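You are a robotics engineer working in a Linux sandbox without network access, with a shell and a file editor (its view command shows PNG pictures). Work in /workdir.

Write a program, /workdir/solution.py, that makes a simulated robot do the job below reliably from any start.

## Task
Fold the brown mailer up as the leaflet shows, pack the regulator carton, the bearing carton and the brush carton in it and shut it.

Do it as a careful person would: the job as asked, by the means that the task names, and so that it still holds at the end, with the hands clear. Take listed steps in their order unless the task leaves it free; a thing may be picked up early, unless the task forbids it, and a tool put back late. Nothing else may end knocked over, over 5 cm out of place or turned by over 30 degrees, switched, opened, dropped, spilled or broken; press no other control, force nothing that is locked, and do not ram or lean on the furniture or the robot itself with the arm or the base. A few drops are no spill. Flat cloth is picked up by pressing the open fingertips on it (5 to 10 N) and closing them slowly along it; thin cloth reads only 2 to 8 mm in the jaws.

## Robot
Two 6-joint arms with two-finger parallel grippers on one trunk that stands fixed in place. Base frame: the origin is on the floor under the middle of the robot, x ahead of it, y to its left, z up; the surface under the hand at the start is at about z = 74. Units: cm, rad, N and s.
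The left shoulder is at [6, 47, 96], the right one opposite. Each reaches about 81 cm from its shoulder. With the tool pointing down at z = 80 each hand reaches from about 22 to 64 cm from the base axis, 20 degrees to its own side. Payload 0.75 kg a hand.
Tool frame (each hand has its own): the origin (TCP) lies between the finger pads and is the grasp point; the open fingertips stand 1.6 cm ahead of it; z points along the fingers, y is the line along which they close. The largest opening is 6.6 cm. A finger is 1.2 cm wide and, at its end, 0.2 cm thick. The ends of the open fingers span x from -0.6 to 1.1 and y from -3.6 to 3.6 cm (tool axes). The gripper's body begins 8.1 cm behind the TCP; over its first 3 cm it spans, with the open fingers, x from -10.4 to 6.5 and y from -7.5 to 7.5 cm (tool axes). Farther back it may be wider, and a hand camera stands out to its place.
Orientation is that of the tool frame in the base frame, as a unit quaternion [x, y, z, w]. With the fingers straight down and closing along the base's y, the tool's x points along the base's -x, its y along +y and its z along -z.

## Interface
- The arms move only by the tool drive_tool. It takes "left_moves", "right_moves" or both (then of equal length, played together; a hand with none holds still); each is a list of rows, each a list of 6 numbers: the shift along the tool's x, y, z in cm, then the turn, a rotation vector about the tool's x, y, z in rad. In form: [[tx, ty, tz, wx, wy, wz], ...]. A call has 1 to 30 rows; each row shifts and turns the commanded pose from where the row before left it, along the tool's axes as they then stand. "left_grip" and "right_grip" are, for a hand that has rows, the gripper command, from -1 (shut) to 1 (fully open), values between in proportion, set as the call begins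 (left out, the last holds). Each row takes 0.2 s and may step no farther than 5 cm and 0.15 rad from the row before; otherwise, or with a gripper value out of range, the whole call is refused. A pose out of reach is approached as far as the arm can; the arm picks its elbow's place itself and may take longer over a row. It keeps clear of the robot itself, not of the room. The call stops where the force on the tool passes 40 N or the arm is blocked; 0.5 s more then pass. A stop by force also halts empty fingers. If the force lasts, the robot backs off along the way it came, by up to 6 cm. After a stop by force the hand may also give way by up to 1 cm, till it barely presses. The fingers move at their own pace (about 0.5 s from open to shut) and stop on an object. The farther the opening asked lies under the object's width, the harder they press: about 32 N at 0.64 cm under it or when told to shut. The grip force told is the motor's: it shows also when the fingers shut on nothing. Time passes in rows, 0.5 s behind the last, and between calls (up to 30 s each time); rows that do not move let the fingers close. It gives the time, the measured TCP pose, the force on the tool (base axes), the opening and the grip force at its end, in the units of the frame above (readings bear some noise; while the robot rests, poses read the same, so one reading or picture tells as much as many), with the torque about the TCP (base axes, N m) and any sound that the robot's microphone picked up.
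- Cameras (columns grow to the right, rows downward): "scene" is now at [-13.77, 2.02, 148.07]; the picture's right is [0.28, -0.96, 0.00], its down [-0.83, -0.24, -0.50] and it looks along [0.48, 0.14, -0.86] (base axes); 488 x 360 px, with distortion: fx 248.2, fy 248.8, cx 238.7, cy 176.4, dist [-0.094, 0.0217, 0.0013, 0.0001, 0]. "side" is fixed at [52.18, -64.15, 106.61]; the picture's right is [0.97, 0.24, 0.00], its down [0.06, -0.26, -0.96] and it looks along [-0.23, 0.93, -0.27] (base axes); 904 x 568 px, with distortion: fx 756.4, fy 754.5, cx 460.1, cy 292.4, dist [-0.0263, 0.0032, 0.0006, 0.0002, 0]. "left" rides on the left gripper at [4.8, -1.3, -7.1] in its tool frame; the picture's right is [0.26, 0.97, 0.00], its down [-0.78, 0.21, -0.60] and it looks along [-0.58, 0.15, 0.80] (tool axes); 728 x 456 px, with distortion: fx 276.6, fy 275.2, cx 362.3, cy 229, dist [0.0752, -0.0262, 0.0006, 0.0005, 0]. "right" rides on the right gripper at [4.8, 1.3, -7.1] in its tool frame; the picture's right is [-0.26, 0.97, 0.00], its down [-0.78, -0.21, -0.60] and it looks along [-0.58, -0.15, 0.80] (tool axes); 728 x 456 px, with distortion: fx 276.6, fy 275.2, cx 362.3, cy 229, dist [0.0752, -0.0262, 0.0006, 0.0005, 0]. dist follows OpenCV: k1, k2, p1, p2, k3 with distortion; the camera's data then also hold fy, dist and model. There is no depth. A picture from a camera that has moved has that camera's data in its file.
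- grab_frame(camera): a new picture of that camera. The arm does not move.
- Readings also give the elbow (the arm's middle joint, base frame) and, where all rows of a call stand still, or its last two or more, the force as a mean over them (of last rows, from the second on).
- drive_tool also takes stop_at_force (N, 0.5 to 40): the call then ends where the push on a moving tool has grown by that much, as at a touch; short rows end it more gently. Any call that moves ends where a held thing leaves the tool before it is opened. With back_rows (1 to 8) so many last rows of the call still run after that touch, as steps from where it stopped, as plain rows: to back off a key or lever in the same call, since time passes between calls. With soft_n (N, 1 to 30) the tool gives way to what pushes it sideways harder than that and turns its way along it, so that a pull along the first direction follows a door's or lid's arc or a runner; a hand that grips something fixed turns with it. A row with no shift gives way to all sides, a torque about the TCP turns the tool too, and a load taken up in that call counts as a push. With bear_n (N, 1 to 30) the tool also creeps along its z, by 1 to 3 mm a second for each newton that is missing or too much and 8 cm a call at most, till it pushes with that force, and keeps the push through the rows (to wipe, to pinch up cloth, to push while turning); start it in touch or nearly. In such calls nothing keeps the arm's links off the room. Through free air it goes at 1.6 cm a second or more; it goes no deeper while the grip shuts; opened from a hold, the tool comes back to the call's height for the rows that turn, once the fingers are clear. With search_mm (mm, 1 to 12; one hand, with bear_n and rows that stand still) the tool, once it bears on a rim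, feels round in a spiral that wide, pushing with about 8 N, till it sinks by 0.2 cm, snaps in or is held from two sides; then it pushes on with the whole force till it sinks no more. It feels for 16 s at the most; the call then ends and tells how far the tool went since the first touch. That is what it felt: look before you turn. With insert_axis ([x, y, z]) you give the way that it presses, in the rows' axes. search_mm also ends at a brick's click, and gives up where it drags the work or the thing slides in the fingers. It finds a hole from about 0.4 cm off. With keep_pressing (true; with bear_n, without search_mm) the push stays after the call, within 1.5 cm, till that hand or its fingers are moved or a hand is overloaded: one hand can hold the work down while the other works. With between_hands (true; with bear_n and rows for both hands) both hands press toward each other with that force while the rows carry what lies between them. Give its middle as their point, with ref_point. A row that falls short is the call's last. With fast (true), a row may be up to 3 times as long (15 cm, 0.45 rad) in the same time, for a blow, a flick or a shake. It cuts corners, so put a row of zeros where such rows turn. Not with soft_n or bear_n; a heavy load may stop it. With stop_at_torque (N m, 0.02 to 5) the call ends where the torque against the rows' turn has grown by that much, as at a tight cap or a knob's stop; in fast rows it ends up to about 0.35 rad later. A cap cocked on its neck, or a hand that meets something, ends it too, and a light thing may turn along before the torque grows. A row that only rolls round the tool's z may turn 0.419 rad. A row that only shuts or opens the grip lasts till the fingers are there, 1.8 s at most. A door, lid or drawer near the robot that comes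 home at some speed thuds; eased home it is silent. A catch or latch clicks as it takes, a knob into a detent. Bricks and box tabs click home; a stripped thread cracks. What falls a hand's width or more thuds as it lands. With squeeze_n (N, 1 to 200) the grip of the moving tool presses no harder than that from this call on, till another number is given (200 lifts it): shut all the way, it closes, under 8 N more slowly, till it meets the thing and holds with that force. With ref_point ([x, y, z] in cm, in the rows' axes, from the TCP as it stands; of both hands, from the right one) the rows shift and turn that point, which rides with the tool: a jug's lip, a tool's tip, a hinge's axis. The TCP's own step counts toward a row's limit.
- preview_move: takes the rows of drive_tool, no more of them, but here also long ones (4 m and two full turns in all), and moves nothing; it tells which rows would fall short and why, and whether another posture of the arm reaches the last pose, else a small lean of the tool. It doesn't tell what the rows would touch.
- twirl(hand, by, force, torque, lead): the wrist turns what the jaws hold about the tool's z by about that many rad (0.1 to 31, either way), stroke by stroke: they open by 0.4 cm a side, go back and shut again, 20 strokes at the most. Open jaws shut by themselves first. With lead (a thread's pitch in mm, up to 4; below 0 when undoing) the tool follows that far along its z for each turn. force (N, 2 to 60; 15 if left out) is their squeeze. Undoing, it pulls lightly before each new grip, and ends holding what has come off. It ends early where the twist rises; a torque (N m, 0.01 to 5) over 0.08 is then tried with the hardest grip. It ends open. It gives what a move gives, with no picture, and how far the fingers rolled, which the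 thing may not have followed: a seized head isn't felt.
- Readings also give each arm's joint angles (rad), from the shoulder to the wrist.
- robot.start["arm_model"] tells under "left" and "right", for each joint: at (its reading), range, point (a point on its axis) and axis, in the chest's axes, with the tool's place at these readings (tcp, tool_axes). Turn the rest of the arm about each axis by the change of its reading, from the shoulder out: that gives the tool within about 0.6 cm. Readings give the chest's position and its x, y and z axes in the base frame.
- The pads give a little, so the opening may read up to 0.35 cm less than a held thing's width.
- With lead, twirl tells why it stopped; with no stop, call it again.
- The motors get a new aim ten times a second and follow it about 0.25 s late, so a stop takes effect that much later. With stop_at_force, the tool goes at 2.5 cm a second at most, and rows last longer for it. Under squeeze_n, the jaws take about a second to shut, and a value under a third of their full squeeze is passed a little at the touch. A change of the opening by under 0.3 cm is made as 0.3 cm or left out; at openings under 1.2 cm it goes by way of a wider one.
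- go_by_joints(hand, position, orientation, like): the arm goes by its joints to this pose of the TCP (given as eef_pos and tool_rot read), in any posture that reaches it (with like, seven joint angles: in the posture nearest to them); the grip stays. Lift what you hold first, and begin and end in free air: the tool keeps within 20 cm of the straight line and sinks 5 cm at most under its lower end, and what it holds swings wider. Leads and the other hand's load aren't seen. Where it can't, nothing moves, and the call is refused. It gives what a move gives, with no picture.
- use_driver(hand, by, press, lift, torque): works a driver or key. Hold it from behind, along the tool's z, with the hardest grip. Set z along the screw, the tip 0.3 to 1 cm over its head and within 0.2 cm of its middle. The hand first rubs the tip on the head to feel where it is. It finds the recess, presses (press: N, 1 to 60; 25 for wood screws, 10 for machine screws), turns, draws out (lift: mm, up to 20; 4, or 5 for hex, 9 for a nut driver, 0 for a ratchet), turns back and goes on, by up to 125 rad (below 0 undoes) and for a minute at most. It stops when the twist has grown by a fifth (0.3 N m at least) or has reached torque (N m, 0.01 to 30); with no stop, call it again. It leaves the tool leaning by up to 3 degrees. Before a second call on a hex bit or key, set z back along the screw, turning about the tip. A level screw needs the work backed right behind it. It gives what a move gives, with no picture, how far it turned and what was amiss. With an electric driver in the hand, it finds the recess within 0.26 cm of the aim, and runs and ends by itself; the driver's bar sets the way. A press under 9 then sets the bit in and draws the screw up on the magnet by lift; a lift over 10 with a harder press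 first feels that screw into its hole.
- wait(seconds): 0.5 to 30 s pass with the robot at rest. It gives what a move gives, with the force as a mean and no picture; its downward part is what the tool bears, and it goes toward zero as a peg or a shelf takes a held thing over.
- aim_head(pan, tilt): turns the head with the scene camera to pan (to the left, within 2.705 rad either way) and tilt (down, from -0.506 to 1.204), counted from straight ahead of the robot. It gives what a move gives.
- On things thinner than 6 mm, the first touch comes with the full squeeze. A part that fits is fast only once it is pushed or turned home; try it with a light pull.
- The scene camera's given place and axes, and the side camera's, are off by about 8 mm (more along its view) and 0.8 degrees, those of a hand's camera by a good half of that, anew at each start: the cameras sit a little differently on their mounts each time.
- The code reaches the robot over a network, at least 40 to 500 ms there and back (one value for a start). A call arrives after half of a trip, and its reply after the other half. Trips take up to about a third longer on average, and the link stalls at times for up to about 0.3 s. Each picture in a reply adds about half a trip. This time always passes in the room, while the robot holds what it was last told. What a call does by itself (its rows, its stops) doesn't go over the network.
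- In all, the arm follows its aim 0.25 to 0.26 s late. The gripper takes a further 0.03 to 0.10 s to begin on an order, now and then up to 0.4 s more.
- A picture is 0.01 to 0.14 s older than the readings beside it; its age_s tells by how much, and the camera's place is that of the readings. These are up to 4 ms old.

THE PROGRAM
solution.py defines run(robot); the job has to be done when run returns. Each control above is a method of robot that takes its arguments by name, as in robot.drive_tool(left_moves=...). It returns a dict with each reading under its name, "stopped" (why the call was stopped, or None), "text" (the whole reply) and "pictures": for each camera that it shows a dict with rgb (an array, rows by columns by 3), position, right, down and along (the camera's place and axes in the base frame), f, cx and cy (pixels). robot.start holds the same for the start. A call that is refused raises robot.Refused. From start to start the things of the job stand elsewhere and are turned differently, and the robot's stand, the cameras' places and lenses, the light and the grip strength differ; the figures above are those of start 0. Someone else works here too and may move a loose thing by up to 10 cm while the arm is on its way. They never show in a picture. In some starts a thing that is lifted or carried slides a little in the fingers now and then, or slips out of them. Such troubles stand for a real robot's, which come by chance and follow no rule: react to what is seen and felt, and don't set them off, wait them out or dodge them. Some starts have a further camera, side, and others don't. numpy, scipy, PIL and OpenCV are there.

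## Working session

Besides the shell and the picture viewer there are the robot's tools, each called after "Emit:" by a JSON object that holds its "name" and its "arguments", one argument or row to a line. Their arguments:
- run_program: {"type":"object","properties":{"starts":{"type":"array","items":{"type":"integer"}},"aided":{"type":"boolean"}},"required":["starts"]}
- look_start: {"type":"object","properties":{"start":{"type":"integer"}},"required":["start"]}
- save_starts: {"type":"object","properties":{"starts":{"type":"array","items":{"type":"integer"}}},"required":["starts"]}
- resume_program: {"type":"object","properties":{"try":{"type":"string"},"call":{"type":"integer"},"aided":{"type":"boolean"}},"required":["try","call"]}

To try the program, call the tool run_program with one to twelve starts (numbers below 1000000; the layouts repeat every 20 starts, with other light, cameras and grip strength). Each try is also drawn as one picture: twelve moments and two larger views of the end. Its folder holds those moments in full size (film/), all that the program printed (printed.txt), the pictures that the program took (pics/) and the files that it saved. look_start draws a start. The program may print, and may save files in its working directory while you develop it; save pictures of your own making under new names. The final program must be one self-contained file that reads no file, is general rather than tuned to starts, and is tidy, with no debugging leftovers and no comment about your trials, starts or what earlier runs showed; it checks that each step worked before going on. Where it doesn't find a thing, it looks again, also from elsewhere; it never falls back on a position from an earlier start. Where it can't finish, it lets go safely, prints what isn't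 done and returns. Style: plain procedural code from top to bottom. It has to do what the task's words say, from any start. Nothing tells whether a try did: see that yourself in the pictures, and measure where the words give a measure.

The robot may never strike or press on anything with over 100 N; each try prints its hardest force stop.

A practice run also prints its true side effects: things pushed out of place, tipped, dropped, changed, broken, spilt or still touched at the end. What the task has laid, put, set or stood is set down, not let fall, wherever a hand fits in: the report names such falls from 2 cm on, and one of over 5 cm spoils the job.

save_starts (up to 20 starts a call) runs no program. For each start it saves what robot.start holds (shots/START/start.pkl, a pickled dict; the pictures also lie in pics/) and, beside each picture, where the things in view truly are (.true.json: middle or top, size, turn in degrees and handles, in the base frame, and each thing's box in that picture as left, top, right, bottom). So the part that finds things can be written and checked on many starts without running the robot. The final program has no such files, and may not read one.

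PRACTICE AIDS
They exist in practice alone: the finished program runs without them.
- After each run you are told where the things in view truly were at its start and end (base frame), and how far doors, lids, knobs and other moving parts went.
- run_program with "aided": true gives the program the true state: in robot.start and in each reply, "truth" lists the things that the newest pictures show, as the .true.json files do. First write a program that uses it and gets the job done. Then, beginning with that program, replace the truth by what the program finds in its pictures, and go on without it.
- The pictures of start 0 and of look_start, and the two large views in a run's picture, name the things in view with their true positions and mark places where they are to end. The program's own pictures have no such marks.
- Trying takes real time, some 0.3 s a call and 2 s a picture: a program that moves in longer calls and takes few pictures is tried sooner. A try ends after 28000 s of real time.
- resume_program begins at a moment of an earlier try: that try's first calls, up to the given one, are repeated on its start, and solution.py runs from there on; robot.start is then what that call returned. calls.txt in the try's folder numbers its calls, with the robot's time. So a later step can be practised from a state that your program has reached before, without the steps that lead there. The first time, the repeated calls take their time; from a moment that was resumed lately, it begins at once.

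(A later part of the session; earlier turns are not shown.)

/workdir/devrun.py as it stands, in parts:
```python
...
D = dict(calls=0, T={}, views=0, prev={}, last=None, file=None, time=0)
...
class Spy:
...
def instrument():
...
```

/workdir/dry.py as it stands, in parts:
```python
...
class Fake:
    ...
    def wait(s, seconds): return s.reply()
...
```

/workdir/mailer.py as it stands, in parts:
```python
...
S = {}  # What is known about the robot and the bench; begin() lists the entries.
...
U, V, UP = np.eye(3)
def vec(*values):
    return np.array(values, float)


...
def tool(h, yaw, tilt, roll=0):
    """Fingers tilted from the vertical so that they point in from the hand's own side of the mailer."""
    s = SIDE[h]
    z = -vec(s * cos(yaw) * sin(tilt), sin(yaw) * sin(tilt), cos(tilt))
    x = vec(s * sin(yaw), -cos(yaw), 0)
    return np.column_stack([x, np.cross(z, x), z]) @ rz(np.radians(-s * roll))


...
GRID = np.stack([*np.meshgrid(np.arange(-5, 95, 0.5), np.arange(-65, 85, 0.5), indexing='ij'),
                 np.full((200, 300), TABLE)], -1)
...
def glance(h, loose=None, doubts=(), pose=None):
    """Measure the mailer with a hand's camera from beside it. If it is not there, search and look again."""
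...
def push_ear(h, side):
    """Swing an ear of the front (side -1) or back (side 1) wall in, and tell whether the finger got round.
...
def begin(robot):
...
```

View /workdir/tmp/a.png

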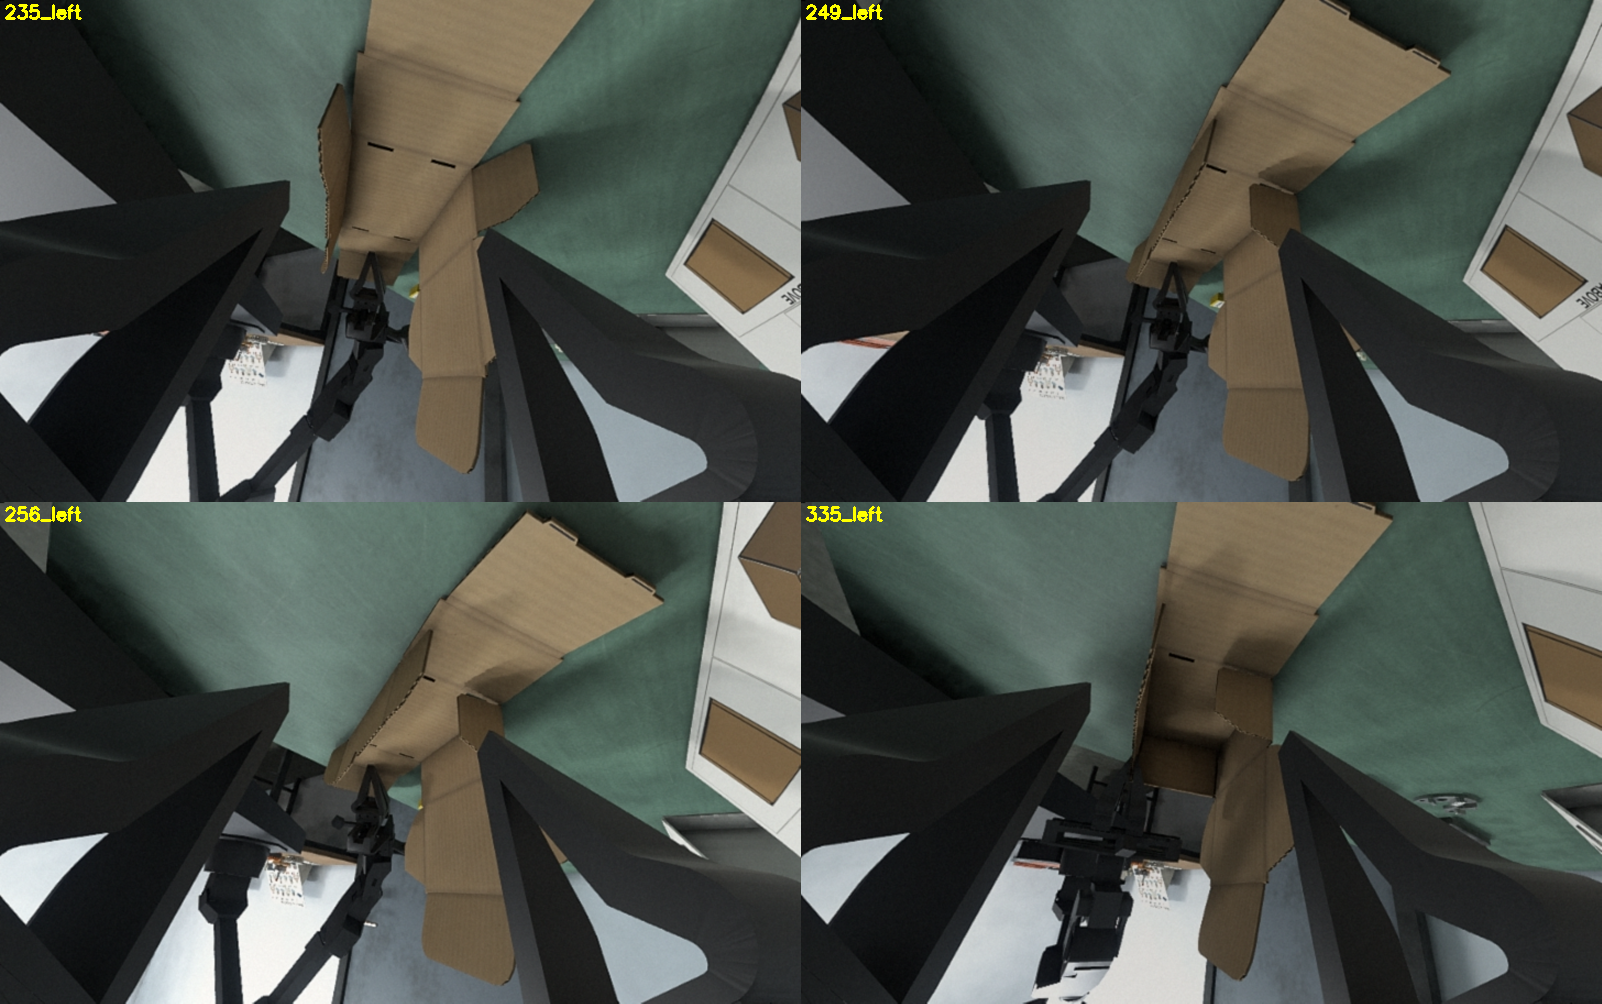

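```bash
cd /workdir && cat devrun.py; cat trial.py; ls runs | awk -F_ '{print $1}' | uniq -c | tail -22 | tr '\n' ' '
```

```text
"""Logging wrapper round mailer.py for practice runs."""
import sys, pickle, glob, re, traceback, cv2, numpy as np
sys.path.insert(0, '/workdir')
import mailer as M
from mailer import S
D = dict(calls=0, T={}, views=0, prev={}, last=None, file=None, time=0)
def note(*a):
    print(re.sub(r' +', ' ', ' '.join(str(np.round(x, 2) if isinstance(x, (np.ndarray, float)) else x) for x in a)).replace('[ ', '[').replace(' ]', ']'), file=D['file'], flush=True)
class Spy:
    def __init__(s, robot): s.robot, s.Refused, s.start = robot, robot.Refused, robot.start; s.see(robot.start)
    def see(s, r):
        if 'truth' in r: D['T'].update({t['name'].replace('brown mailer', '').strip(): t for t in r['truth']})
        D['time'] = r.get('time', D['time']); return r
    def __getattr__(s, name):
        def call(**a):
            try: r = getattr(s.robot, name)(**a)
            except s.Refused as e: note('REFUSED', where(), str(e)[:200]); raise
            D['calls'] += 1; return s.see(r)
        return call
def where(skip=('move', 'drive', 'goto', 'descend', 'press', 'lift_off', 'pinch', 'track', 'sight', 'locate', 'reconsider', 'shoot', '<lambda>', '<genexpr>', 'spy')):
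    fs = [f for f in traceback.extract_stack() if f.filename.endswith('mailer.py')]; top = [f for f in fs if f.name not in skip] or fs
    return f'{top[-1].name}:{top[-1].lineno}' if top else ''
def changes(all_=False):
    T = D['T']; out = ''
    if '' not in T: return ''
    m = T['']; p = [*m['centre'], m['yaw'], m['tilt']]
    if all_ or D['last'] is None or (np.abs(np.subtract(p, D['last'])) > (0.25, 0.25, 0.25, 0.9, 1.5)).any(): D['last'] = p; out = f'@{p[0]},{p[1]},{p[2]} {p[3]:.0f}/{p[4]:.0f} '
    for n, t in T.items():
        k = ''.join(w[0] for w in n.split())
        if 'now' in t and (abs(t['now'] - D['prev'].get(k, 0)) > 1.9 or all_ and abs(t['now']) > 1.5): D['prev'][k] = t['now']; out += f"{k}={t['now']:.0f} "
        if n.endswith(' carton') and np.abs(np.subtract(t['centre'], D['prev'].get(n, t['centre']))).max() > 0.4: out += f"{n[:3]}{t['centre']}{t['yaw']:.0f}/{t.get('tilt', 0):.0f} "; D['prev'][n] = t['centre']
        if n.endswith(' carton'): D['prev'].setdefault(n, t['centre'])
    return out
def wrap(name):
    def deco(f):
        g = getattr(M, name); setattr(M, name, lambda *a, **k: f(g, *a, **k))
    return deco
def save(pic, tag, draw):
    D['views'] += 1; im = pic['rgb'][:, :, ::-1].copy(); draw(im, M.lens(pic)[0]); cv2.putText(im, f"{D['views']} {tag} call {D['calls']}", (5, 20), 0, 0.6, (255, 255, 255), 2); cv2.imwrite(f"view_{D['views']:03d}.jpg", im)
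    return D['views']
def dump(pic, *extra):
    pickle.dump(({k: v for k, v in pic.items() if k not in ('edge', 'bench', 'card', 'label', 'paper', *M.CARTONS)}, {k: S[k] for k in ('place', 'angles', 'estimate', 'covariance', 'offset', 'aim')}, D['T'], *extra), open(f"view_{D['views'] + 1:03d}.pkl", 'wb'))
def mailer_lines(im, project):
    for k in M.PANELS: cv2.polylines(im, [(project(M.rim_points(k, S['place'], S['angles'])) * 4).round().astype(np.int32)], True, (255, 255, 0), 1, cv2.LINE_AA, 2)
def instrument():
    @wrap('move')
    def _(f, h, path, *a, **k):
        n = D['calls']; goal = path[-1][0]; ok = f(h, path, *a, **k); r = S['reading']; B = M.rz(S['place'][2])
        extra = [l[:130] for l in r['text'].split('\n') if not re.match(r'stops so far|left_|right_|chest|head|time|(left|right) joints', l)]
        note(D['calls'], where(), h[0], M.local_tip(h).round(1), 'e', ((M.tip(h)[0] - goal) @ B).round(1), 'F', (r[h + '_contact_force'] @ B).round(0).astype(int), 'w', M.width(h), *(('M', (r[h + '_moment'] @ B)[:2]) if 'straddle' in where() else ()), changes(), *extra, *([] if ok else ['STOP']))
        for c in D.get('watch', ()): cv2.imwrite(f"w_{D['calls']:03d}_{c}.jpg", M.shoot(c)['rgb'][..., ::-1])
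        return ok
    @wrap('locate')
    def _(f, pic, loose, *a):
        dump(pic, loose, *a); ok = f(pic, loose, *a); T = D['T'].get(''); p = S['place'] * (1, 1, 57.3)
        note('  view', save(pic, pic['camera'], mailer_lines), where(), pic['camera'], '' if ok else 'REJECTED', f"wrong={100 * M.misfit(pic, M.lens(pic)[0], S['place'], S['angles']):.1f}", p, *[f"{k}={S['angles'][k]:.1f}" for k in loose], *(('err', p - M.vec(*T['centre'][:2], T['yaw'])) if T else ()), changes())
        return ok
    @wrap('reconsider')
    def _(f, pic, doubts):
        if not doubts: return False
        project, old = M.lens(pic)[0], dict(S['angles'])
        def agree(a):
            i = M.silhouette(project, S['place'], a, pic['card'].shape) > 0; return pic['card'][i].sum() - pic['bench'][i].sum()
        base = agree(old); changed = f(pic, doubts)
        note('  doubts', *([save(pic, 'doubt', mailer_lines)] if 'wing' in str(doubts) else []), where(), [round(float(100 * (agree({**old, **d}) / base - 1)), 1) for d in doubts], *(('CHANGED', {k: v for k, v in S['angles'].items() if v != old[k]}) if changed else ()))
        return changed
    @wrap('find_mailer')
    def _(f, pic, span):
        got = f(pic, span); note('  find_mailer', where(), float(got[0]), got[1] is not None and got[1] * (1, 1, 57.3)); return got
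    @wrap('find_carton')
    def _(f, pic, kind, near):
        dump(pic, kind, near); score, spot = f(pic, kind, near); T = D['T'].get(kind + ' carton')
        draw = lambda im, project: spot is None or cv2.polylines(im, [(cv2.convexHull(project(M.cuboid(kind, spot)).astype(np.float32)) * 4).astype(np.int32)], True, (0, 0, 255), 1, cv2.LINE_AA, 2)
        note('  view', save(pic, kind, draw), where(), pic['camera'], kind, float(score), spot is not None and spot * (1, 1, 57.3), 'true', T and (T['centre'], T['yaw'])); return score, spot
    @wrap('seen_in_tray')
    def _(f, h, kind):
        shoot = M.shoot; M.shoot = lambda c: (lambda p: (dump(p), save(p, 'tray', mailer_lines), p)[2])(shoot(c))
        try: area = f(h, kind)
        finally: M.shoot = shoot
        note('  view', D['views'], 'in tray', kind, float(area), changes()); return area
    @wrap('pick')
    def _(f, kind, job):
        note('  pick', kind, *[f'{k}={job[k]}' for k in ('hand', 'lean', 'mount', 'tilt')], job.get('goal')); ok = f(kind, job)
        if not ok: note('PICK FAILED')
        return ok
    @wrap('put')
    def _(f, *a):
        ok = f(*a)
        if not ok: note('CARTON LOST')
        return ok
def mark(n):
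    note('MARK', n, M.STEPS[n - 1][0], '| call', D['calls'], 't', D['time'], changes(True))
    pickle.dump(({k: v for k, v in S.items() if k != 'robot'}, {k: v for k, v in D.items() if k != 'file'}), open(f'mk_{n:02d}.pkl', 'wb'))
def resume(robot):
    key = lambda r: np.r_[r['left_eef_pos'], r['right_eef_pos']]; best = (0.6, None)
    for f in sorted(glob.glob('/workdir/runs/*/mk_*.pkl'), reverse=True):
        s, d = pickle.load(open(f, 'rb')); off = abs(key(s['reading']) - key(robot.start)).max()
        if abs(d['time'] - robot.start['time']) < 2 and off < best[0] - 0.005: best = off, f, s, d
    S.update(best[2]); D.update(best[3]); note('resumed', best[1]); return int(best[1][-6:-4])
def run(robot, until=99, then=None):
    D['file'] = open('log.txt', 'w'); instrument(); robot = Spy(robot); M.begin(robot)
    first = resume(robot) if robot.start['time'] > 1 else 0
    try:
        for n in range(first, min(until, len(M.STEPS))): M.STEPS[n][1](); mark(n + 1)
        if then: then()
    except Exception as e:
        note('FAILED', [(f.name, f.lineno) for f in traceback.extract_tb(e.__traceback__)][1:], repr(e)[:200]); M.let_go()
import sys
sys.path.insert(0, '/workdir')
import devrun, numpy as np
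from devrun import note, D
import mailer as M
from mailer import *
def st(tag, h='left'):
    T = D['T']; note('   ', tag, 't', D['time'], T['']['centre'], T['']['yaw'], T['']['tilt'], 'fw', T['front wall']['now'], 'tip', M.local_tip(h), 'w', M.width(h), 'ff', S['reading'][h + '_finger_force'], 'M', S['reading'][h + '_moment'])
def exp():
    h = 'left'
    for N, tilt, sq, spare in ((17, 2.2, 13, 1.0), (17, 2.8, 13, 1.0), (17, 2.2, 13, 0.42), (22, 2.6, 15, 0.42)):
        M.glance(h, {'back': 8, 'lid': 3, 'tuck': 10, 'front': 12})
        if S['angles']['front'] > 9: return
        edge, out, length, mount, aside = EDGES['front']
        M.goto(h, at(edge - 3 * out + 7 * UP, leaning(out, 0, mount, aside)), OPEN)
        R = leaning(out, tilt, mount, aside); p = edge + spare * out + across(R, out) * OPEN / 2
        M.descend(h, at(p, R), (3, 1.9, 1.0), OPEN)
        M.move(h, [at(p + 0.1 * UP, R, -4 * UP)], step=0.45)
        M.press(h, -N * UP); st('press')
        M.move(h, [aim(h)] * 3, SHUT, squeeze_n=sq); st(f'sq{sq}')
        level, span = local_tip(h), M.width(h); edge = edge + out * ((level - edge) @ out + span / 2)
        hinge = edge - length * out + level[2] * UP
        M.move(h, [at(*swung((level, R), hinge, np.cross(out, UP), a), -N * UP - 3 * out) for a in range(4, 49, 4)]); st('a48')
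        M.move(h, [aim(h)[:2]] * 2 + [lifted(aim(h), 2.5), at(p + 6 * UP, R)], OPEN, free=True, squeeze_n=200); st('up')
def run(robot): devrun.run(robot, 0, exp)
      1 067       1 068       4 069       6 070       6 071       1 072       8 073      10 075       3 076       1 077       1 078       1 079       1 080       1 081       1 082       1 083      12 084      10 085       4 086       4 087      10 088      10 089 
```

```bash
cd /workdir && d=$(ls -d runs/084* | head -1); awk '/MARK 7/,/MARK 9/' $d/log.txt | cut -c1-230 | head -60
```

```text
MARK 7 fold the front wall up | call 222 t 443.6 @38.7,7.2,74.1 -91/0 tf=10 lbe=-36 bw=84 rfe=-8 riw=14 rwt=2 liw=19 lfe=-8 rbe=-35 fw=82 
223 push_ear:1663 l [-18.3 10.9 8.5] e [0.2 0.1 0.1] F [0 -4 2] w 0.0 
224 push_ear:1664 l [-10.9 10.3 3.] e [-0.1 0.1 -0.4] F [1 5 -4] w 0.0 
225 push_ear:1667 l [-6.9 2.9 3.3] e [0.1 0.3 -0.1] F [-3 -3 3] w 0.0 lbe=120 bw=80 
226 push_ear:1668 l [-4.9 5.4 3.2] e [-0.2 0.4 -0.2] F [-3 -6 2] w 0.0 lbe=170 
227 push_ear:1669 l [-17.9 3.6 6.1] e [0.1 -0.2 -0.3] F [0 0 -2] w 0.0 lbe=87 
228 push_ear:1663 l [-20. -6.6 7.9] e [-0.1 0.4 0.] F [1 3 -3] w 0.0 
229 push_ear:1664 l [-12.3 -9.1 2.8] e [-0.1 -0.1 -0.1] F [-1 -2 2] w 0.0 
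230 push_ear:1667 l [-6.9 -2.6 2.9] e [0.1 -0.1 0.] F [-3 -2 3] w 0.0 lfe=118 fw=76 
231 push_ear:1668 l [-4.8 -5.1 2.4] e [-0.1 -0.4 -0.5] F [0 1 -3] w 0.0 lfe=165 fw=67 
232 push_ear:1669 l [-17.9 -3.8 5.9] e [0.1 -0. 0.] F [0 2 -3] w 0.0 lfe=85 
233 glance:868 l [-21.1 -2.6 15.] e [-0.1 -0.1 0.] F [0 -1 -3] w 6.61 
 view 35 glance:870 left wrong=0.8 [38.45 7.27 -90.91] back=80.2 front=66.9 left_back_ear=86.0 left_front_ear=86.0 err [-0.25 0.17 0.09] 
 doubts glance:870 [0.0, -5.0, 0.0, -5.0]
MARK 8 fold the left ears in | call 234 t 475.1 @38.7,7.1,74.1 -91/0 tf=10 lbe=87 bw=80 rfe=-8 riw=14 rwt=2 liw=19 lfe=85 rbe=-35 fw=67 
236 hold_front:1693 l [-7.1 -6.9 13.6] e [-0.1 0.1 -0.2] F [-4 -2 0] w 5.99 
237 hold_front:1694 l [-5.1 -7. 4.7] e [-0.1 -0. -0.1] F [-2 -2 2] w 5.99 
238 hold_front:1695 l [-4.8 -5.7 4.9] e [0.2 -0. 0.1] F [0 -2 0] w 0.22 fw=89 
239 hold_front:1696 l [-4.8 -5.7 4.9] e [-0. 0. -0.] F [1 1 14] w 0.22 
240 fold_right_ears:1714 r [15.2 -0.3 7.8] e [0.2 -0.2 -0.4] F [0 1 -2] w 0.0 
241 glance:868 r [21. -2.4 15.1] e [0. 0.1 0.1] F [-3 4 -1] w 6.61 
 view 36 glance:870 right wrong=2.8 [38.2 6.93 -89.75] back=80.6 right_back_ear=-36.4 right_front_ear=-8.4 err [-0.5 -0.17 1.25] 
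243 push_ear:1663 r [18.4 11. 8.6] e [-0.1 0.1 0.2] F [2 -4 2] w 0.0 
244 push_ear:1664 r [11.1 10.7 3.4] e [0.4 0.5 -0.] F [-1 5 0] w 0.0 
245 push_ear:1667 r [7. 2.7 3.4] e [-0. 0.2 -0.] F [4 -3 1] w 0.0 rbe=114 
246 push_ear:1668 r [5. 5.5 3.4] e [0.3 0.5 0.] F [4 -4 2] w 0.0 bw=63 rbe=154 
247 push_ear:1669 r [18. 3.8 6.1] e [-0. -0.1 -0.3] F [-2 3 -3] w 0.0 rbe=79 
248 push_ear:1663 r [19.8 -6.9 8.1] e [-0.1 0.1 0.2] F [-3 3 -2] w 0.0 bw=66 
249 push_ear:1664 r [12.3 -9.1 3.] e [0.2 -0.1 0.1] F [3 -2 2] w 0.0 
250 push_ear:1667 r [6.9 -2.7 2.9] e [-0.1 -0.3 0.] F [3 -2 2] w 0.0 rfe=121 
251 push_ear:1668 r [5.2 -3.7 3.] e [0.5 1.1 0.1] F [6 2 3] w 0.0 rfe=154 
252 push_ear:1669 r [18.1 -3.8 5.8] e [0. -0. -0.1] F [-2 2 -4] w 0.0 rfe=83 
253 glance:868 r [21. -2.7 15.] e [0. -0.2 0.] F [0 -1 -3] w 6.61 
 view 37 glance:870 right wrong=1.6 [38.1 6.61 -89.59] back=65.8 right_back_ear=86.0 right_front_ear=86.0 err [-0.6 -0.49 1.41] 
 doubts glance:870 [-0.4, -6.6, 0.0, -2.4]
MARK 9 fold the right ears in | call 254 t 527.3 @38.7,7.1,74.2 -91/0 tf=10 lbe=87 bw=66 rfe=83 riw=14 liw=19 lfe=84 rbe=79 fw=88 
```

```bash
cd /workdir && python - <<'E'
import glob,re
for f in sorted(glob.glob('runs/0[67]*/log.txt')+glob.glob('runs/08*/log.txt')):
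    t=open(f).read()
    m={int(n):(x,y,yaw) for n,x,y,yaw in re.findall(r'MARK (\d+) .*?@([-\d.]+),([-\d.]+),[-\d.]+ (-?\d+)/',t)}
    if 8 in m and 5 in m:
        hold=re.findall(r'hold_down:\d+ r (\[.*?\]) e \[.*?\] F (\[.*?\])',t[:t.find('MARK 5')])[-1:]
        print(f[5:-8], [m[k][2] if k in m else None for k in (4,5,6,7,8,9,10,11)], hold, 'stops', len(re.findall('force on the tool',t)))
E
grep -h "force on the tool" runs/07*/log.txt runs/08*/log.txt | cut -c1-170 | head -30
```

```text
065_start2 ['-91', '-92', '-90', '-90', '-90', '-90', '-92', '-90'] [('[13.6 1.8 0.3]', '[-10 5 24]')] stops 1
069_start1 ['-91', '-94', '-93', '-93', '-93', '-82', None, None] [('[13.6 1.5 0.1]', '[-3 1 28]')] stops 0
069_start4 ['-90', '-91', '-89', '-89', '-89', '-89', '-90', '-89'] [('[13.5 1.7 0.3]', '[-6 3 26]')] stops 0
069_start8 ['-91', '-91', '-90', '-90', '-90', '-91', '-92', '-90'] [('[13.7 1.7 0.2]', '[-1 1 27]')] stops 0
069_start9 ['-91', '-90', '-90', '-90', '-90', '-90', '-91', '-89'] [('[13.7 1.7 0.2]', '[-11 5 24]')] stops 0
070_start0 ['-91', '-91', '-91', '-91', '-91', '-91', '-93', '-92'] [('[14.9 -0.2 0.2]', '[-2 1 31]')] stops 2
070_start21 ['-91', '-91', '-90', '-90', '-90', '-91', '-92', '-91'] [('[14.8 -0. 0.2]', '[-5 3 26]')] stops 0
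070_start3 ['-90', '-91', '-90', '-91', '-91', '-91', '-93', '-91'] [('[14.8 0. 0.2]', '[-8 4 27]')] stops 0
070_start5 ['-90', '-90', '-90', '-90', '-90', '-90', '-92', '-89'] [('[14.9 -0. 0.3]', '[-7 4 28]')] stops 1
070_start6 ['-92', '-92', '-92', '-92', '-92', '-92', '-94', '-92'] [('[14.8 -0.1 0.3]', '[-5 2 30]')] stops 0
070_start8 ['-91', '-92', '-91', '-91', '-91', '-92', '-93', '-92'] [('[15. -0.1 0.2]', '[-4 2 30]')] stops 0
071_start10 ['-90', '-91', '-90', '-91', '-91', '-91', '-93', '-92'] [('[14.8 -0.2 0.2]', '[-8 5 24]')] stops 1
071_start13 ['-90', '-90', '-90', '-90', '-90', '-90', '-94', '-93'] [('[14.9 -0.3 0.2]', '[-3 1 31]')] stops 0
071_start14 ['-91', '-92', '-91', '-92', '-92', '-93', '-95', '-93'] [('[15. -0.1 0.4]', '[-6 3 25]')] stops 0
071_start17 ['-90', '-91', '-90', '-91', '-91', '-91', '-93', '-90'] [('[14.9 -0.4 0.3]', '[-8 4 27]')] stops 0
071_start18 ['-89', '-89', '-89', '-89', '-89', '-89', '-90', '-88'] [('[15. -0.1 0.3]', '[-2 0 30]')] stops 0
071_start7 ['-92', '-92', '-92', '-92', '-92', '-92', '-93', '-92'] [('[14.8 0.1 0.3]', '[-5 2 29]')] stops 0
073_start20 ['-91', '-91', '-90', '-90', '-90', '-90', '-93', '-91'] [('[15. -0.1 0.2]', '[-3 0 30]')] stops 0
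073_start22 ['-92', '-92', '-91', '-91', '-92', '-92', '-94', '-93'] [('[14.9 0. 0.3]', '[-4 1 29]')] stops 0
073_start31 ['-90', '-90', '-89', '-89', '-89', '-89', '-90', '-88'] [('[14.7 0.1 0.3]', '[-1 0 33]')] stops 0
073_start32 ['-92', '-92', '-91', '-92', '-92', '-92', '-93', '-91'] [('[15. 0. 0.2]', '[-3 0 29]')] stops 0
073_start35 ['-90', '-91', '-90', '-91', '-91', '-91', '-93', '-90'] [('[14.8 0.1 0.2]', '[-8 4 23]')] stops 0
073_start36 ['-91', '-92', '-91', '-92', '-92', '-92', '-94', '-93'] [('[14.8 0.2 0.4]', '[-3 2 30]')] stops 0
073_start39 ['-91', '-91', '-91', '-91', '-91', '-91', '-94', '-92'] [('[14.8 0.1 0.3]', '[-5 3 25]')] stops 0
076_start100 ['-91', '-91', '-90', '-90', '-91', '-91', '-93', '-92'] [('[15. -0.1 0.2]', '[-8 5 30]')] stops 0
076_start101 ['-91', '-91', '-90', '-90', '-90', '-90', '-93', '-91'] [('[14.8 -0.2 0.2]', '[-6 1 26]')] stops 0
084_start120 ['-91', '-91', '-91', '-91', '-91', '-91', '-93', '-91'] [('[15. -0.1 0.2]', '[-9 5 24]')] stops 0
084_start121 ['-91', '-91', '-90', '-91', '-91', '-91', '-93', '-91'] [('[14.9 -0.1 0.3]', '[-7 5 29]')] stops 0
084_start125 ['-91', '-91', '-90', '-91', '-91', '-91', '-93', '-91'] [('[15.1 -0.1 0.2]', '[-9 6 26]')] stops 0
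084_start128 ['-91', '-91', '-91', '-91', '-91', '-91', '-94', '-92'] [('[15. -0. 0.2]', '[-7 4 28]')] stops 0
084_start130 ['-90', '-90', '-90', '-90', '-90', '-90', '-92', '-90'] [('[14.9 0.1 0.2]', '[-6 4 28]')] stops 0
084_start131 ['-90', '-90', '-89', '-89', '-90', '-90', '-92', '-91'] [('[14.9 0.1 0.2]', '[-8 3 25]')] stops 0
084_start132 ['-92', '-92', '-92', '-92', '-92', '-92', '-94', '-92'] [('[14.7 -0.1 0.2]', '[-4 3 29]')] stops 0
084_start133 ['-90', '-90', '-90', '-90', '-91', '-91', '-93', '-92'] [('[14.8 -0. 0.3]', '[-9 6 26]')] stops 0
084_start134 ['-91', '-91', '-90', '-90', '-90', '-90', '-92', '-90'] [('[14.9 0. 0.4]', '[1 -2 31]')] stops 0
084_start135 ['-91', '-91', '-91', '-91', '-91', '-91', '-93', '-92'] [('[14.9 0. 0.2]', '[-6 4 27]')] stops 0
084_start139 ['-91', '-91', '-91', '-91', '-91', '-91', '-93', '-92'] [('[14.8 -0.1 0.3]', '[-3 -1 30]')] stops 0
443 put:1103 l [3.8 -0.3 7.1] e [0.7 1.2 4.7] F [-11 -2 16] w 3.5 the left wrist leant on something, up to 14 N stopped in row 3 (left hand): the force on the tool passed
445 put:1103 l [4.5 0.1 6.7] e [1.4 1.6 5.9] F [-4 2 -9] w 3.5 liw=88 the left wrist leant on something, up to 34 N hardest press of base, trunk or arm so far: 33 N stopp
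418 put:1103 r [-3.1 1. 8.8] e [-0.9 2.5 4.8] F [1 1 10] w 5.14 @36.1,1.6,74.9 -88/8 reg[38.1, 4.4, 82.7]4/19 tf=100 stopped in row 1 (right hand): the force on the tool 
40 rock:1290 r [20.3 -1.3 0.3] e [-0. 0. 0.1] F [3 -1 8] w 6.21 @35.4,1.4,74.2 -92/0 stopped in row 1 (right hand): the force on the tool passed its limit at 40 N (the re
```

```bash
cd /workdir && sed -n 108,165p runs/089_start219/calls.txt | awk '{printf "%s:%.1f%s ", $1, $2-p, ($4=="grab_frame"?"G":""); p=$2}'; echo; d=$(ls -d runs/084* | tail -1); awk '/MARK 4/,/MARK 5/' $d/log.txt | cut -c1-110 | sed -n 18,40p; sed -n 1303,1400p mailer.py
cat > solution.py <<'E'
def run(robot):
    r = robot.start
    print(r['text'][:1800])
    print({k: (v.get('centre'), v.get('yaw'), v.get('now')) for k, v in ((t['name'], t) for t in r.get('truth', []))})
    r = robot.wait(seconds=1)
    print(r['text'][:1500])
E
```

```text
108:221.5 109:5.1 110:0.2G 111:1.4 112:0.2G 113:5.2 114:1.3 115:1.4 116:1.1 117:1.6 118:1.3 119:5.0 120:0.2G 121:5.5 122:1.5 123:1.3 124:0.9 125:1.3 126:1.1 127:0.9 128:0.8 129:1.0 130:0.9 131:0.8 132:0.9 133:1.3 134:0.9 135:0.9 136:1.3 137:1.1 138:0.9 139:0.9 140:0.8 141:0.9 142:6.1 143:3.1 144:3.1 145:4.9 146:0.2G 147:1.4 148:0.2G 149:7.0 150:2.7 151:1.4 152:1.1 153:0.8 154:1.3 155:1.1 156:0.9 157:0.9 158:6.1 159:3.1 160:3.1 161:6.7 162:2.9 163:0.1G 164:2.5 165:1.8 
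103 straddle:1288 r [20.2 -1.3 0.3] e [-0. -0. -0.] F [5 -5 19] w 6.58 M [-0.1 0.62] 
104 rock:1307 r [20.2 -1.3 0.3] e [-0.1 -0. -0.] F [6 -4 20] w 6.51 
105 rock:1311 r [18.9 -1.3 2.8] e [-0.1 -0.1 -0.] F [9 -3 23] w 6.51 row=-0 riw=47 
106 rock:1313 r [20.1 -1.3 6.2] e [-0.1 -0.1 -0.1] F [-4 2 -2] w 6.61 riw=19 
107 glance:868 r [21. -2.7 15.] e [0. -0.2 0.] F [-3 3 -2] w 6.61 
 view 23 glance:870 right wrong=2.2 [39.15 7.3 -90.63] back=49.0 lid=2.0 tuck=15.0 right_inner=18.6 err [-0.25
109 glance:868 r [21. -2.7 15.] e [-0. -0.2 0.] F [1 1 -1] w 6.61 
 view 24 glance:870 right wrong=2.0 [39.17 7.29 -90.62] back=48.9 lid=2.0 tuck=15.0 err [-0.23 0.09 0.38] 
111 hold_flat:1513 r [15.8 0.5 8.3] e [-0. 0.5 0.3] F [1 -3 2] w 6.61 
112 hold_down:1377 r [14.7 0.1 1.4] e [-0.1 0.1 0.2] F [2 -2 3] w 0.0 
113 hold_down:1378 r [14.8 -0.1 0.3] e [-0. -0.1 -0.2] F [8 -7 14] w 0.0 
114 hold_down:1379 r [14.8 -0.1 0.3] e [0. 0. -0.] F [-3 -1 30] w 0.0 
115 pry_panels:1525 l [-13. -0.3 8.2] e [0. -0.2 -0.2] F [0 -1 -3] w 0.0 
116 glance:868 l [-21. -2.9 14.9] e [0. -0.4 -0.1] F [1 4 -1] w 6.61 
 view 25 glance:870 left wrong=0.0 [39.09 7.08 -90.65] back=49.2 lid=2.0 tuck=15.0 left_inner=0.4 err [-0.31 -
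118 pry:1349 l [-20.3 -0.7 7.2] e [-0.1 0.5 0.2] F [-2 -3 0] w 6.61 
119 straddle:1283 l [-20.2 -1.2 3.3] e [-0. -0. 0.] F [0 0 2] w 6.61 M [-0.05 0.07] 
120 straddle:1283 l [-20.1 -1.2 2.2] e [0. -0. 0.1] F [1 0 1] w 6.61 M [-0.05 0.07] 
121 straddle:1283 l [-20. -1.2 1.4] e [0.1 -0. 0.] F [1 1 2] w 6.61 M [-0.04 0.07] 
122 straddle:1284 l [-20.1 -1.3 0.6] e [-0. -0.1 0.1] F [-2 -3 16] w 6.61 M [-0.17 0.51] 
123 straddle:1285 l [-20.2 -1.3 0.6] e [-0. -0. -0.] F [-1 -1 17] w 6.58 M [-0.08 0.5] 
124 straddle:1288 l [-20.2 -1.3 0.5] e [-0.1 0. -0.] F [0 -2 20] w 6.58 M [-0.08 0.61] 
125 straddle:1288 l [-20.2 -1.3 0.5] e [-0.1 0. 0.] F [1 -2 21] w 6.58 M [-0.07 0.6] 
def straddle(h, panel, spare):
    """Stand one open finger on the bench, spare off a panel's edge, and tip the other one onto the panel.

    The moment on the wrist tells which of them bears. Tells whether they stand on different levels.
    """
    edge, out, _, mount, aside = EDGES[panel]
    R, axis = leaning(out, 4.2, mount, aside), np.cross(out, UP)
    p = edge + spare * out + across(R, out) * OPEN / 2
    descend(h, at(p, R), (3, 1.9, 1.1) if local_tip(h)[2] > 3 else (1.3, 1.1), OPEN)
    move(h, [at(p + 0.2 * UP, R, -4 * UP)], step=0.45)
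    press(h, -19 * UP)
    stance = local_pose(h)
    for a in np.arange(0.55, 3.4, 0.55):
        move(h, [at(*swung(stance, stance[0] - across(R, out) * OPEN / 2, axis, a), -19 * UP)])
        if S['reading'][h + '_moment'] @ rz(S['place'][2]) @ axis < -0.33:
            return True
    lift_off(h, 1.2)
    return False


def rock(h, panel, spare):
    """Clamp a flat panel between a finger on it by its hinge and one at its edge, and tip it up.

    The crease then keeps it a little off the bench. The clamp holds only close to the hinge, so
    this gives back a better spare for another try, from the edge that the fingers have felt.
    """
    edge, out, length, _, _ = EDGES[panel]
    for spare in spare + vec(0, 0.4, 0.8):
        if straddle(h, panel, spare):
            break
    else:
        return SPARE
    move(h, [aim(h)] * 3, SHUT, squeeze_n=16)
    stance, span = local_pose(h), width(h)
    if span > 4.5:
        hinge = stance[0] + out * (span / 2 - length)
        move(h, [at(*swung(stance, hinge, np.cross(out, UP), a), -19 * UP - 3 * out) for a in range(4, 49, 4)])
    S['angles'][panel] = 14 if width(h) > max(4.5, span - 0.5) else 4
    move(h, [aim(h)[:2]] * 2 + [lifted(aim(h), 2.5), at(stance[0] + 6 * UP, stance[1])], OPEN, free=True, squeeze_n=200)
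    return spare + (max(span - OPEN + 0.4, -0.6) if span > 4.5 else 0.3)


def by_inner_wall(h, v, a, r):
    """A pinch on the inner wall, r from its hinge, with that wall raised by a."""
    out = SIDE[h] * U
    hinge = 16.4 * out + vec(0, v, MID_CARD)
    return swung((hinge + r * out, leaning(out, 90, V)), hinge, np.cross(out, UP), a)


def bend_overhang(h):
    """Bend up an inner wall that juts out over the bench's edge, with one finger under it."""
    s = SIDE[h]
    above, before, level, under = [at(vec(s * u, -3.5, z), leaning(s * U, 62, V))
                                   for u, z in ((25.5, 9), (24.5, 3), (24, 1.2), (20.4, 1.2))]
    goto(h, above, OPEN)
    move(h, [before], free=True)
    move(h, [level, under], step=1)
    move(h, [at(*by_inner_wall(h, -3.5, 28, 4.4))], step=0.5)
    S['angles'][h + '_inner'] = 14 if pinch(h, aim(h)) else 4
    move(h, [at(*by_inner_wall(h, -3.5, a, 4.4)) for a in (35, 42, 50, 50, 42, 35, 28)])
    move(h, [at(*by_inner_wall(h, -3.5, 28, r)) for r in (4.4, 4.4, 4.4, 10)]
         + [at(*by_inner_wall(h, -3.5, 40, 11))], OPEN, free=True)


def pry(h, panel):
    """See to it that the front wall or an inner wall stands off the bench."""
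    (edge, out, _, mount, aside), spare = EDGES[panel], SPARE
    for _ in range(6):
        glance(h, {'back': 8, 'lid': 3, 'tuck': 10, panel: 12})
        if S['angles'][panel] > PRIED:
            return
        if panel != 'front' and inland(SIDE[h] * 21.6, -3.5, S['place']) < -1.6:
            bend_overhang(h)
        else:
            goto(h, at(edge - 3 * out + 7 * UP, leaning(out, 0, mount, aside)), OPEN)
            spare = rock(h, panel, spare)
    raise Stuck(f'the {panel.replace("_", " ")} wall does not come off the bench')


def scoop(h, panel, hinge, R, depth):
    """Get an open finger under a pried panel, push it upright and pinch it depth below its edge."""
    _, out, length, _, _ = EDGES[panel]
    first = S['angles'][panel]
    drop = np.clip(length * sin(first) - 0.6, 0.8, 1.6)

    def by_edge(a, spare):
        return at(hinge + out * (length * cos(a) + spare - OPEN / 2) + UP * max(0.6, length * sin(a) - drop), R)

    goto(h, lifted(by_edge(first, 1.0), 6), OPEN)
    descend(h, by_edge(first, 1.0), (2, 0))
    move(h, [by_edge(a, np.interp(a, (50, 76), (-0.5, 0.2))) for a in np.linspace(first, 76, 9)], step=0.7)
    grip = at(hinge + UP * (length - depth), R)
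    move(h, [at(hinge + UP * (length - drop - 0.3), R), grip], 2.4, step=0.7)
    if pinch(h, grip, 4):
        return True
    move(h, [tip(h)] * 3 + [lifted(tip(h), 5)], OPEN, free=True)
    return False
```

Emit:
{"name": "resume_program", "arguments": {
  "try": "089_start219",
  "call": 198,
  "aided": true
}}

```text
start 219: the program ran to its end; ended at 411 s after 1 calls; force stops 1, the hardest at 43 N; side effects: mailer right side is still touched; picture: runs/090_start219/film.png
truly, at the start (base frame, cm): brown mailer middle [33.3, 5.9, 74.1], turned -35.0 degrees; regulator carton middle [65.9, -15.4, 75.0], turned -49.0 degrees; brown mailer inside top [33.5, 6.2, 74.3], turned -35.0 degrees; bearing carton middle [50.4, -21.6, 74.8], turned 83.0 degrees; brush carton middle [57.6, -10.2, 74.8], turned -60.0 degrees; brown mailer left outer wall middle [23.2, 13.0, 74.1], turned to -0.0 degrees (shut 90.0, open 0.0); brown mailer left wall top middle [20.1, 15.2, 74.1], turned to 0.0 degrees (shut 90.0, open 0.0); brown mailer left back ear middle [29.4, 19.6, 74.1], turned to 0.0 degrees (shut 90.0, open 0.0); brown mailer right front ear middle [37.1, -7.8, 74.1], turned to -0.0 degrees (shut 90.0, open 0.0); brown mailer left front ear middle [19.1, 4.9, 74.1], turned to -0.0 degrees (shut 90.0, open 0.0); brown mailer back wall middle [38.5, 13.4, 74.1], turned to -0.0 degrees (shut 90.0, open 0.0); brown mailer left inner wall middle [17.1, 17.3, 74.1], turned to 0.0 degrees (shut 90.0, open 0.0); brown mailer front wall middle [28.0, -1.5, 74.1], turned to 0.0 degrees (shut 90.0, open 0.0); brown mailer left lid wing middle [35.3, 26.6, 74.1], turned to 0.0 degrees (shut 90.0, open 0.0); brown mailer lid middle [43.7,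 20.7, 74.1], turned to -0.0 degrees (shut 90.0, open 0.0); brown mailer right outer wall middle [43.3, -1.2, 74.1], turned to -0.0 degrees (shut 90.0, open 0.0)
truly, at the end (base frame, cm): brown mailer middle [38.7, 7.4, 74.1], turned -92.0 degrees; regulator carton middle [65.9, -15.4, 75.0], turned -49.0 degrees; brown mailer inside top [39.1, 7.4, 74.3], turned -92.0 degrees; bearing carton middle [50.4, -21.6, 74.8], turned 83.0 degrees; brush carton middle [57.6, -10.2, 74.8], turned -60.0 degrees; brown mailer right wall top middle [38.2, -8.7, 74.1], turned to 1.8 degrees (shut 90.0, open 0.0); brown mailer right outer wall middle [38.3, -4.9, 74.1], turned to -0.2 degrees (shut 90.0, open 0.0); brown mailer right inner wall middle [38.1, -12.2, 75.4], turned to 19.9 degrees (shut 90.0, open 0.0); brown mailer right front ear middle [31.9, -3.3, 77.4], turned to -12.4 degrees (shut 90.0, open 0.0); brown mailer right back ear middle [45.8, -3.4, 77.3], turned to -33.4 degrees (shut 90.0, open 0.0); brown mailer right lid wing middle [45.5, -3.1, 86.5], turned to 0.3 degrees (shut 90.0, open 0.0); brown mailer left lid wing middle [46.1, 17.5, 86.4], turned to -0.6 degrees (shut 90.0, open 0.0); brown mailer left inner wall middle [39.3, 27.1, 74.9], turned to 14.5 degrees (shut 90.0, open 0.0); brown mailer back wall middle [44.8, 7.2, 77.6], turned to 83.4 degrees (shut 90.0, open 0.0); brown mailer front wall middle [32.8, 7.6, 77.6], turned to 85.6 degrees (shut 90.0, open 0.0); brown mailer left front ear middle [32.6, 18.5, 77.4], turned to -12.4 degrees (shut 90.0, open 0.0)
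truly, parts that move: brown mailer left outer wall turns from 90 (shut) to 0 (open) degrees: -0 at the start, -0.1 to 0.4 on the way, 0.1 at the end; brown mailer left wall top turns from 90 (shut) to 0 (open) degrees: 0 at the start, -1.5 to 0.9 on the way, -1.2 at the end; brown mailer left back ear turns from 90 (shut) to 0 (open) degrees: 0 at the start, -55.6 to 0 on the way, -33.4 at the end; brown mailer right front ear turns from 90 (shut) to 0 (open) degrees: -0 at the start, -27.2 to 1.2 on the way, -12.4 at the end; brown mailer left front ear turns from 90 (shut) to 0 (open) degrees: -0 at the start, -27.2 to 0.6 on the way, -12.4 at the end; brown mailer back wall turns from 90 (shut) to 0 (open) degrees: -0 at the start, -0.1 to 157.1 on the way, 83.4 at the end; brown mailer left inner wall turns from 90 (shut) to 0 (open) degrees: 0 at the start, -0.1 to 47.1 on the way, 14.5 at the end; brown mailer front wall turns from 90 (shut) to 0 (open) degrees: 0 at the start, 0 to 149.2 on the way, 85.6 at the end
ce: 0.2
left_joint angles: [0.264, 0.068, 0.0, 2.14, 0.656, 0.902, -1.698]
left_elbow: [13.69, 44.88, 125.49]
right_eef_pos: [39.29, -8.64, 75.92]
right_tool_rot: [-0.028, 0.943, 0.33, -0.024]
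right_contact_force: [0.1, 1.4, 34.3]
right_moment: [0.32, 0.15, -0.07]
right_grip_width: 0.0
right_finger_force: 25.7
right_joint angles: [0.644, 0.716, 0.0, 1.738, 1.14, 0.63, -0.354]
right_elbow: [25.29, -32.5, 114.71]
left joints allow a turn about the tool's z of: [1.222, -4.712]
chest position: [-0.04, 0.0, 96.0]
chest axes: [[1.0, 0.0, 0.0004], [0.0, 1.0, -0.0001], [-0.0004, 0.0001, 1.0]]
head pan, tilt: [-0.396, 1.028]
stops so far: 1, the hardest at 43 N
{'brown mailer': ([38.7, 7.4, 74.1], -92.0, None), 'regulator carton': ([65.9, -15.4, 75.0], -49.0, None), 'brown mailer inside': (None, -92.0, None), 'bearing carton': ([50.4, -21.6, 74.8], 83.0, None), 'brush carton': ([57.6, -10.2, 74.8], -60.0, None), 'brown mailer right wall top': ([38.2, -8.7, 74.1], None, 1.8), 'brown mailer right outer wall': ([38.3, -4.9, 74.1], None, -0.2), 'brown mailer right inner wall': ([38.1, -12.2, 75.4], None, 19.9), 'brown mailer right front ear': ([31.9, -3.3, 77.4], None, -12.4), 'brown mailer right back ear': ([45.8, -3.4, 77.3], None, -33.4), 'brown mailer right lid wing': ([45.5, -3.1, 86.5], None, 0.3), 'brown mailer left lid wing': ([46.1, 17.5, 86.4], None, -0.6), 'brown mailer left inner wall': ([39.3, 27.1, 74.9], None, 14.5), 'brown mailer back wall': ([44.8, 7.2, 77.6], None, 83.4), 'brown mailer front wall': ([32.8, 7.6, 77.6], None, 85.6), 'brown mailer left front ear': ([32.6, 18.6, 77.4], None, -12.4)}
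time: 410.7
left_eef_pos: [36.96, 28.7, 90.35]
left_tool_rot: [0.678, 0.689, -0.184, 0.18]
left_contact_force: [4.0, -1.5, -1.5]
left_mean force: [3.86, -0.88, -0.92]
left_moment: [0.04, 0.06, -0.09]
left_grip_width: 6.58
left_finger_force: 0.0
left_joint angles: [0.264, 0.066, 0.0, 2.14, 0.656, 0.902, -1.698]
left_elbow: [13.69, 44.88, 125.49]
right_eef_pos: [39.29, -8.64, 75.92]
right_tool_rot: [-0.028, 0.943, 0.33, -0.024]
right_contact_force: [0.4, 1.2, 33.6]
right_mean force: [0.96, 1.61, 34.51]
right_moment: [0.34, 0.15, -0.04]
right_grip_width: 0.0
right_finger_force: 25.5
right_joint angles: [0.644, 0.716, 0.0, 1.738, 1.14, 0.63, -0.354]
right_elbow: [25.29, -32.5, 114.71]
chest position: [-0.04, 0.0, 96.0]
chest axes: [[1.0, 0.0, 0.0004], [0.0, 1.0, -0.0001], [-0.0004, 0.0001, 1.0]]
head pan, tilt: [-0.396, 1.028]
stops so far: 1, the hardest at 43 N
```

```bash
cd /workdir && cp old/mailer_088.py solution.py
```

```text
(no output)
```

```bash
cd /workdir && cat > tmp/t_ear.py <<'E'
import sys
sys.path.insert(0, '/workdir')
import devrun, numpy as np
from devrun import note, D
import mailer as M
from mailer import *
def setup(robot):
    D['file'] = open('log.txt', 'w'); devrun.instrument(); robot = devrun.Spy(robot); M.begin(robot)
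    S['place'] = vec(38.7, 7.4, np.radians(-92))
    S['angles'].update(back=83, front=84, left_back_ear=-33, right_back_ear=-33, left_front_ear=-10, right_front_ear=-10,
                       left_inner=14, right_inner=19, tuck=10)
    S['push']['right'] = -32 * UP
    S['inland'] = np.full(GRID.shape[:2], 20.0); S['things'] = np.zeros(GRID.shape[:2])
    loose = {'back': 6, 'front': 6, 'left_back_ear': 10, 'left_front_ear': 8}
    M.glance('left', loose)
    M.glance('left', loose, pose=(vec(-22, -9, 12), tool('left', -15, 35, 70)))
    M.glance('left', loose)
def run(robot):
    setup(robot)
    M.push_ear('left', 1)
    mv = M.move
    def slow(h, path, *a, **k):
        if len(path) == 11:
            return all([mv(h, [p], *a, **k) for p in path])
        return mv(h, path, *a, **k)
    M.move = slow
    M.push_ear('left', -1)
    M.move = mv
    M.glance('left')
E
cp tmp/t_ear.py solution.py
```

```text
(no output)
```

Emit:
{"name": "resume_program", "arguments": {
  "try": "089_start219",
  "call": 198,
  "aided": true
}}

```text
start 219: the program ran to its end; ended at 456 s after 28 calls; force stops 2, the hardest at 43 N; side effects: mailer right side is still touched; picture: runs/091_start219/film.png
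truly, at the start (base frame, cm): brown mailer middle [33.3, 5.9, 74.1], turned -35.0 degrees; regulator carton middle [65.9, -15.4, 75.0], turned -49.0 degrees; brown mailer inside top [33.5, 6.2, 74.3], turned -35.0 degrees; bearing carton middle [50.4, -21.6, 74.8], turned 83.0 degrees; brush carton middle [57.6, -10.2, 74.8], turned -60.0 degrees; brown mailer left outer wall middle [23.2, 13.0, 74.1], turned to -0.0 degrees (shut 90.0, open 0.0); brown mailer left wall top middle [20.1, 15.2, 74.1], turned to 0.0 degrees (shut 90.0, open 0.0); brown mailer left back ear middle [29.4, 19.6, 74.1], turned to 0.0 degrees (shut 90.0, open 0.0); brown mailer right front ear middle [37.1, -7.8, 74.1], turned to -0.0 degrees (shut 90.0, open 0.0); brown mailer left front ear middle [19.1, 4.9, 74.1], turned to -0.0 degrees (shut 90.0, open 0.0); brown mailer back wall middle [38.5, 13.4, 74.1], turned to -0.0 degrees (shut 90.0, open 0.0); brown mailer left inner wall middle [17.1, 17.3, 74.1], turned to 0.0 degrees (shut 90.0, open 0.0); brown mailer front wall middle [28.0, -1.5, 74.1], turned to 0.0 degrees (shut 90.0, open 0.0); brown mailer left lid wing middle [35.3, 26.6, 74.1], turned to 0.0 degrees (shut 90.0, open 0.0); brown mailer lid middle [43.7, 20.7, 74.1], turned to -0.0 degrees (shut 90.0, open 0.0); brown mailer right outer wall middle [43.3, -1.2, 74.1], turned to -0.0 degrees (shut 90.0, open 0.0)
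truly, at the end (base frame, cm): brown mailer middle [41.6, 6.5, 74.1], turned -102.0 degrees; regulator carton middle [65.9, -15.4, 75.0], turned -49.0 degrees; brown mailer inside top [42.0, 6.4, 74.3], turned -102.0 degrees; bearing carton middle [50.4, -21.6, 74.8], turned 83.0 degrees; brush carton middle [57.6, -10.2, 74.8], turned -60.0 degrees; brown mailer right wall top middle [38.2, -9.2, 74.2], turned to 1.1 degrees (shut 90.0, open 0.0); brown mailer right outer wall middle [39.0, -5.5, 74.1], turned to -0.0 degrees (shut 90.0, open 0.0); brown mailer right inner wall middle [37.4, -12.7, 75.4], turned to 19.8 degrees (shut 90.0, open 0.0); brown mailer right front ear middle [33.0, -2.9, 77.4], turned to -12.4 degrees (shut 90.0, open 0.0); brown mailer right back ear middle [46.6, -5.5, 77.3], turned to -33.3 degrees (shut 90.0, open 0.0); brown mailer right lid wing middle [46.2, -5.0, 86.5], turned to 0.3 degrees (shut 90.0, open 0.0); brown mailer back wall middle [47.5, 5.2, 77.6], turned to 84.0 degrees (shut 90.0, open 0.0); brown mailer front wall middle [35.8, 7.7, 77.6], turned to 85.6 degrees (shut 90.0, open 0.0); brown mailer left front ear middle [38.4, 18.4, 77.5], turned to 5.8 degrees (shut 90.0, open 0.0); brown mailer left inner wall middle [45.8, 25.7, 75.1], turned to 14.7 degrees (shut 90.0, open 0.0); brown mailer left wall top middle [45.0, 22.2, 74.2], turned to 1.0 degrees (shut 90.0, open 0.0)
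truly, parts that move: brown mailer left outer wall turns from 90 (shut) to 0 (open) degrees: -0 at the start, -12.4 to 0.3 on the way, 0 at the end; brown mailer left wall top turns from 90 (shut) to 0 (open) degrees: 0 at the start, -1.2 to 6.4 on the way, 1 at the end; brown mailer left back ear turns from 90 (shut) to 0 (open) degrees: 0 at the start, -33.4 to 172 on the way, 89.2 at the end; brown mailer right front ear turns from 90 (shut) to 0 (open) degrees: -0 at the start, -12.4 to -0 on the way, -12.4 at the end; brown mailer left front ear turns from 90 (shut) to 0 (open) degrees: -0 at the start, -12.4 to 23 on the way, 5.8 at the end; brown mailer back wall turns from 90 (shut) to 0 (open) degrees: -0 at the start, -0 to 84 on the way, 84 at the end; brown mailer left inner wall turns from 90 (shut) to 0 (open) degrees: 0 at the start, 0 to 14.7 on the way, 14.7 at the end; brown mailer front wall turns from 90 (shut) to 0 (open) degrees: 0 at the start, 0 to 121 on the way, 85.6 at the end
```

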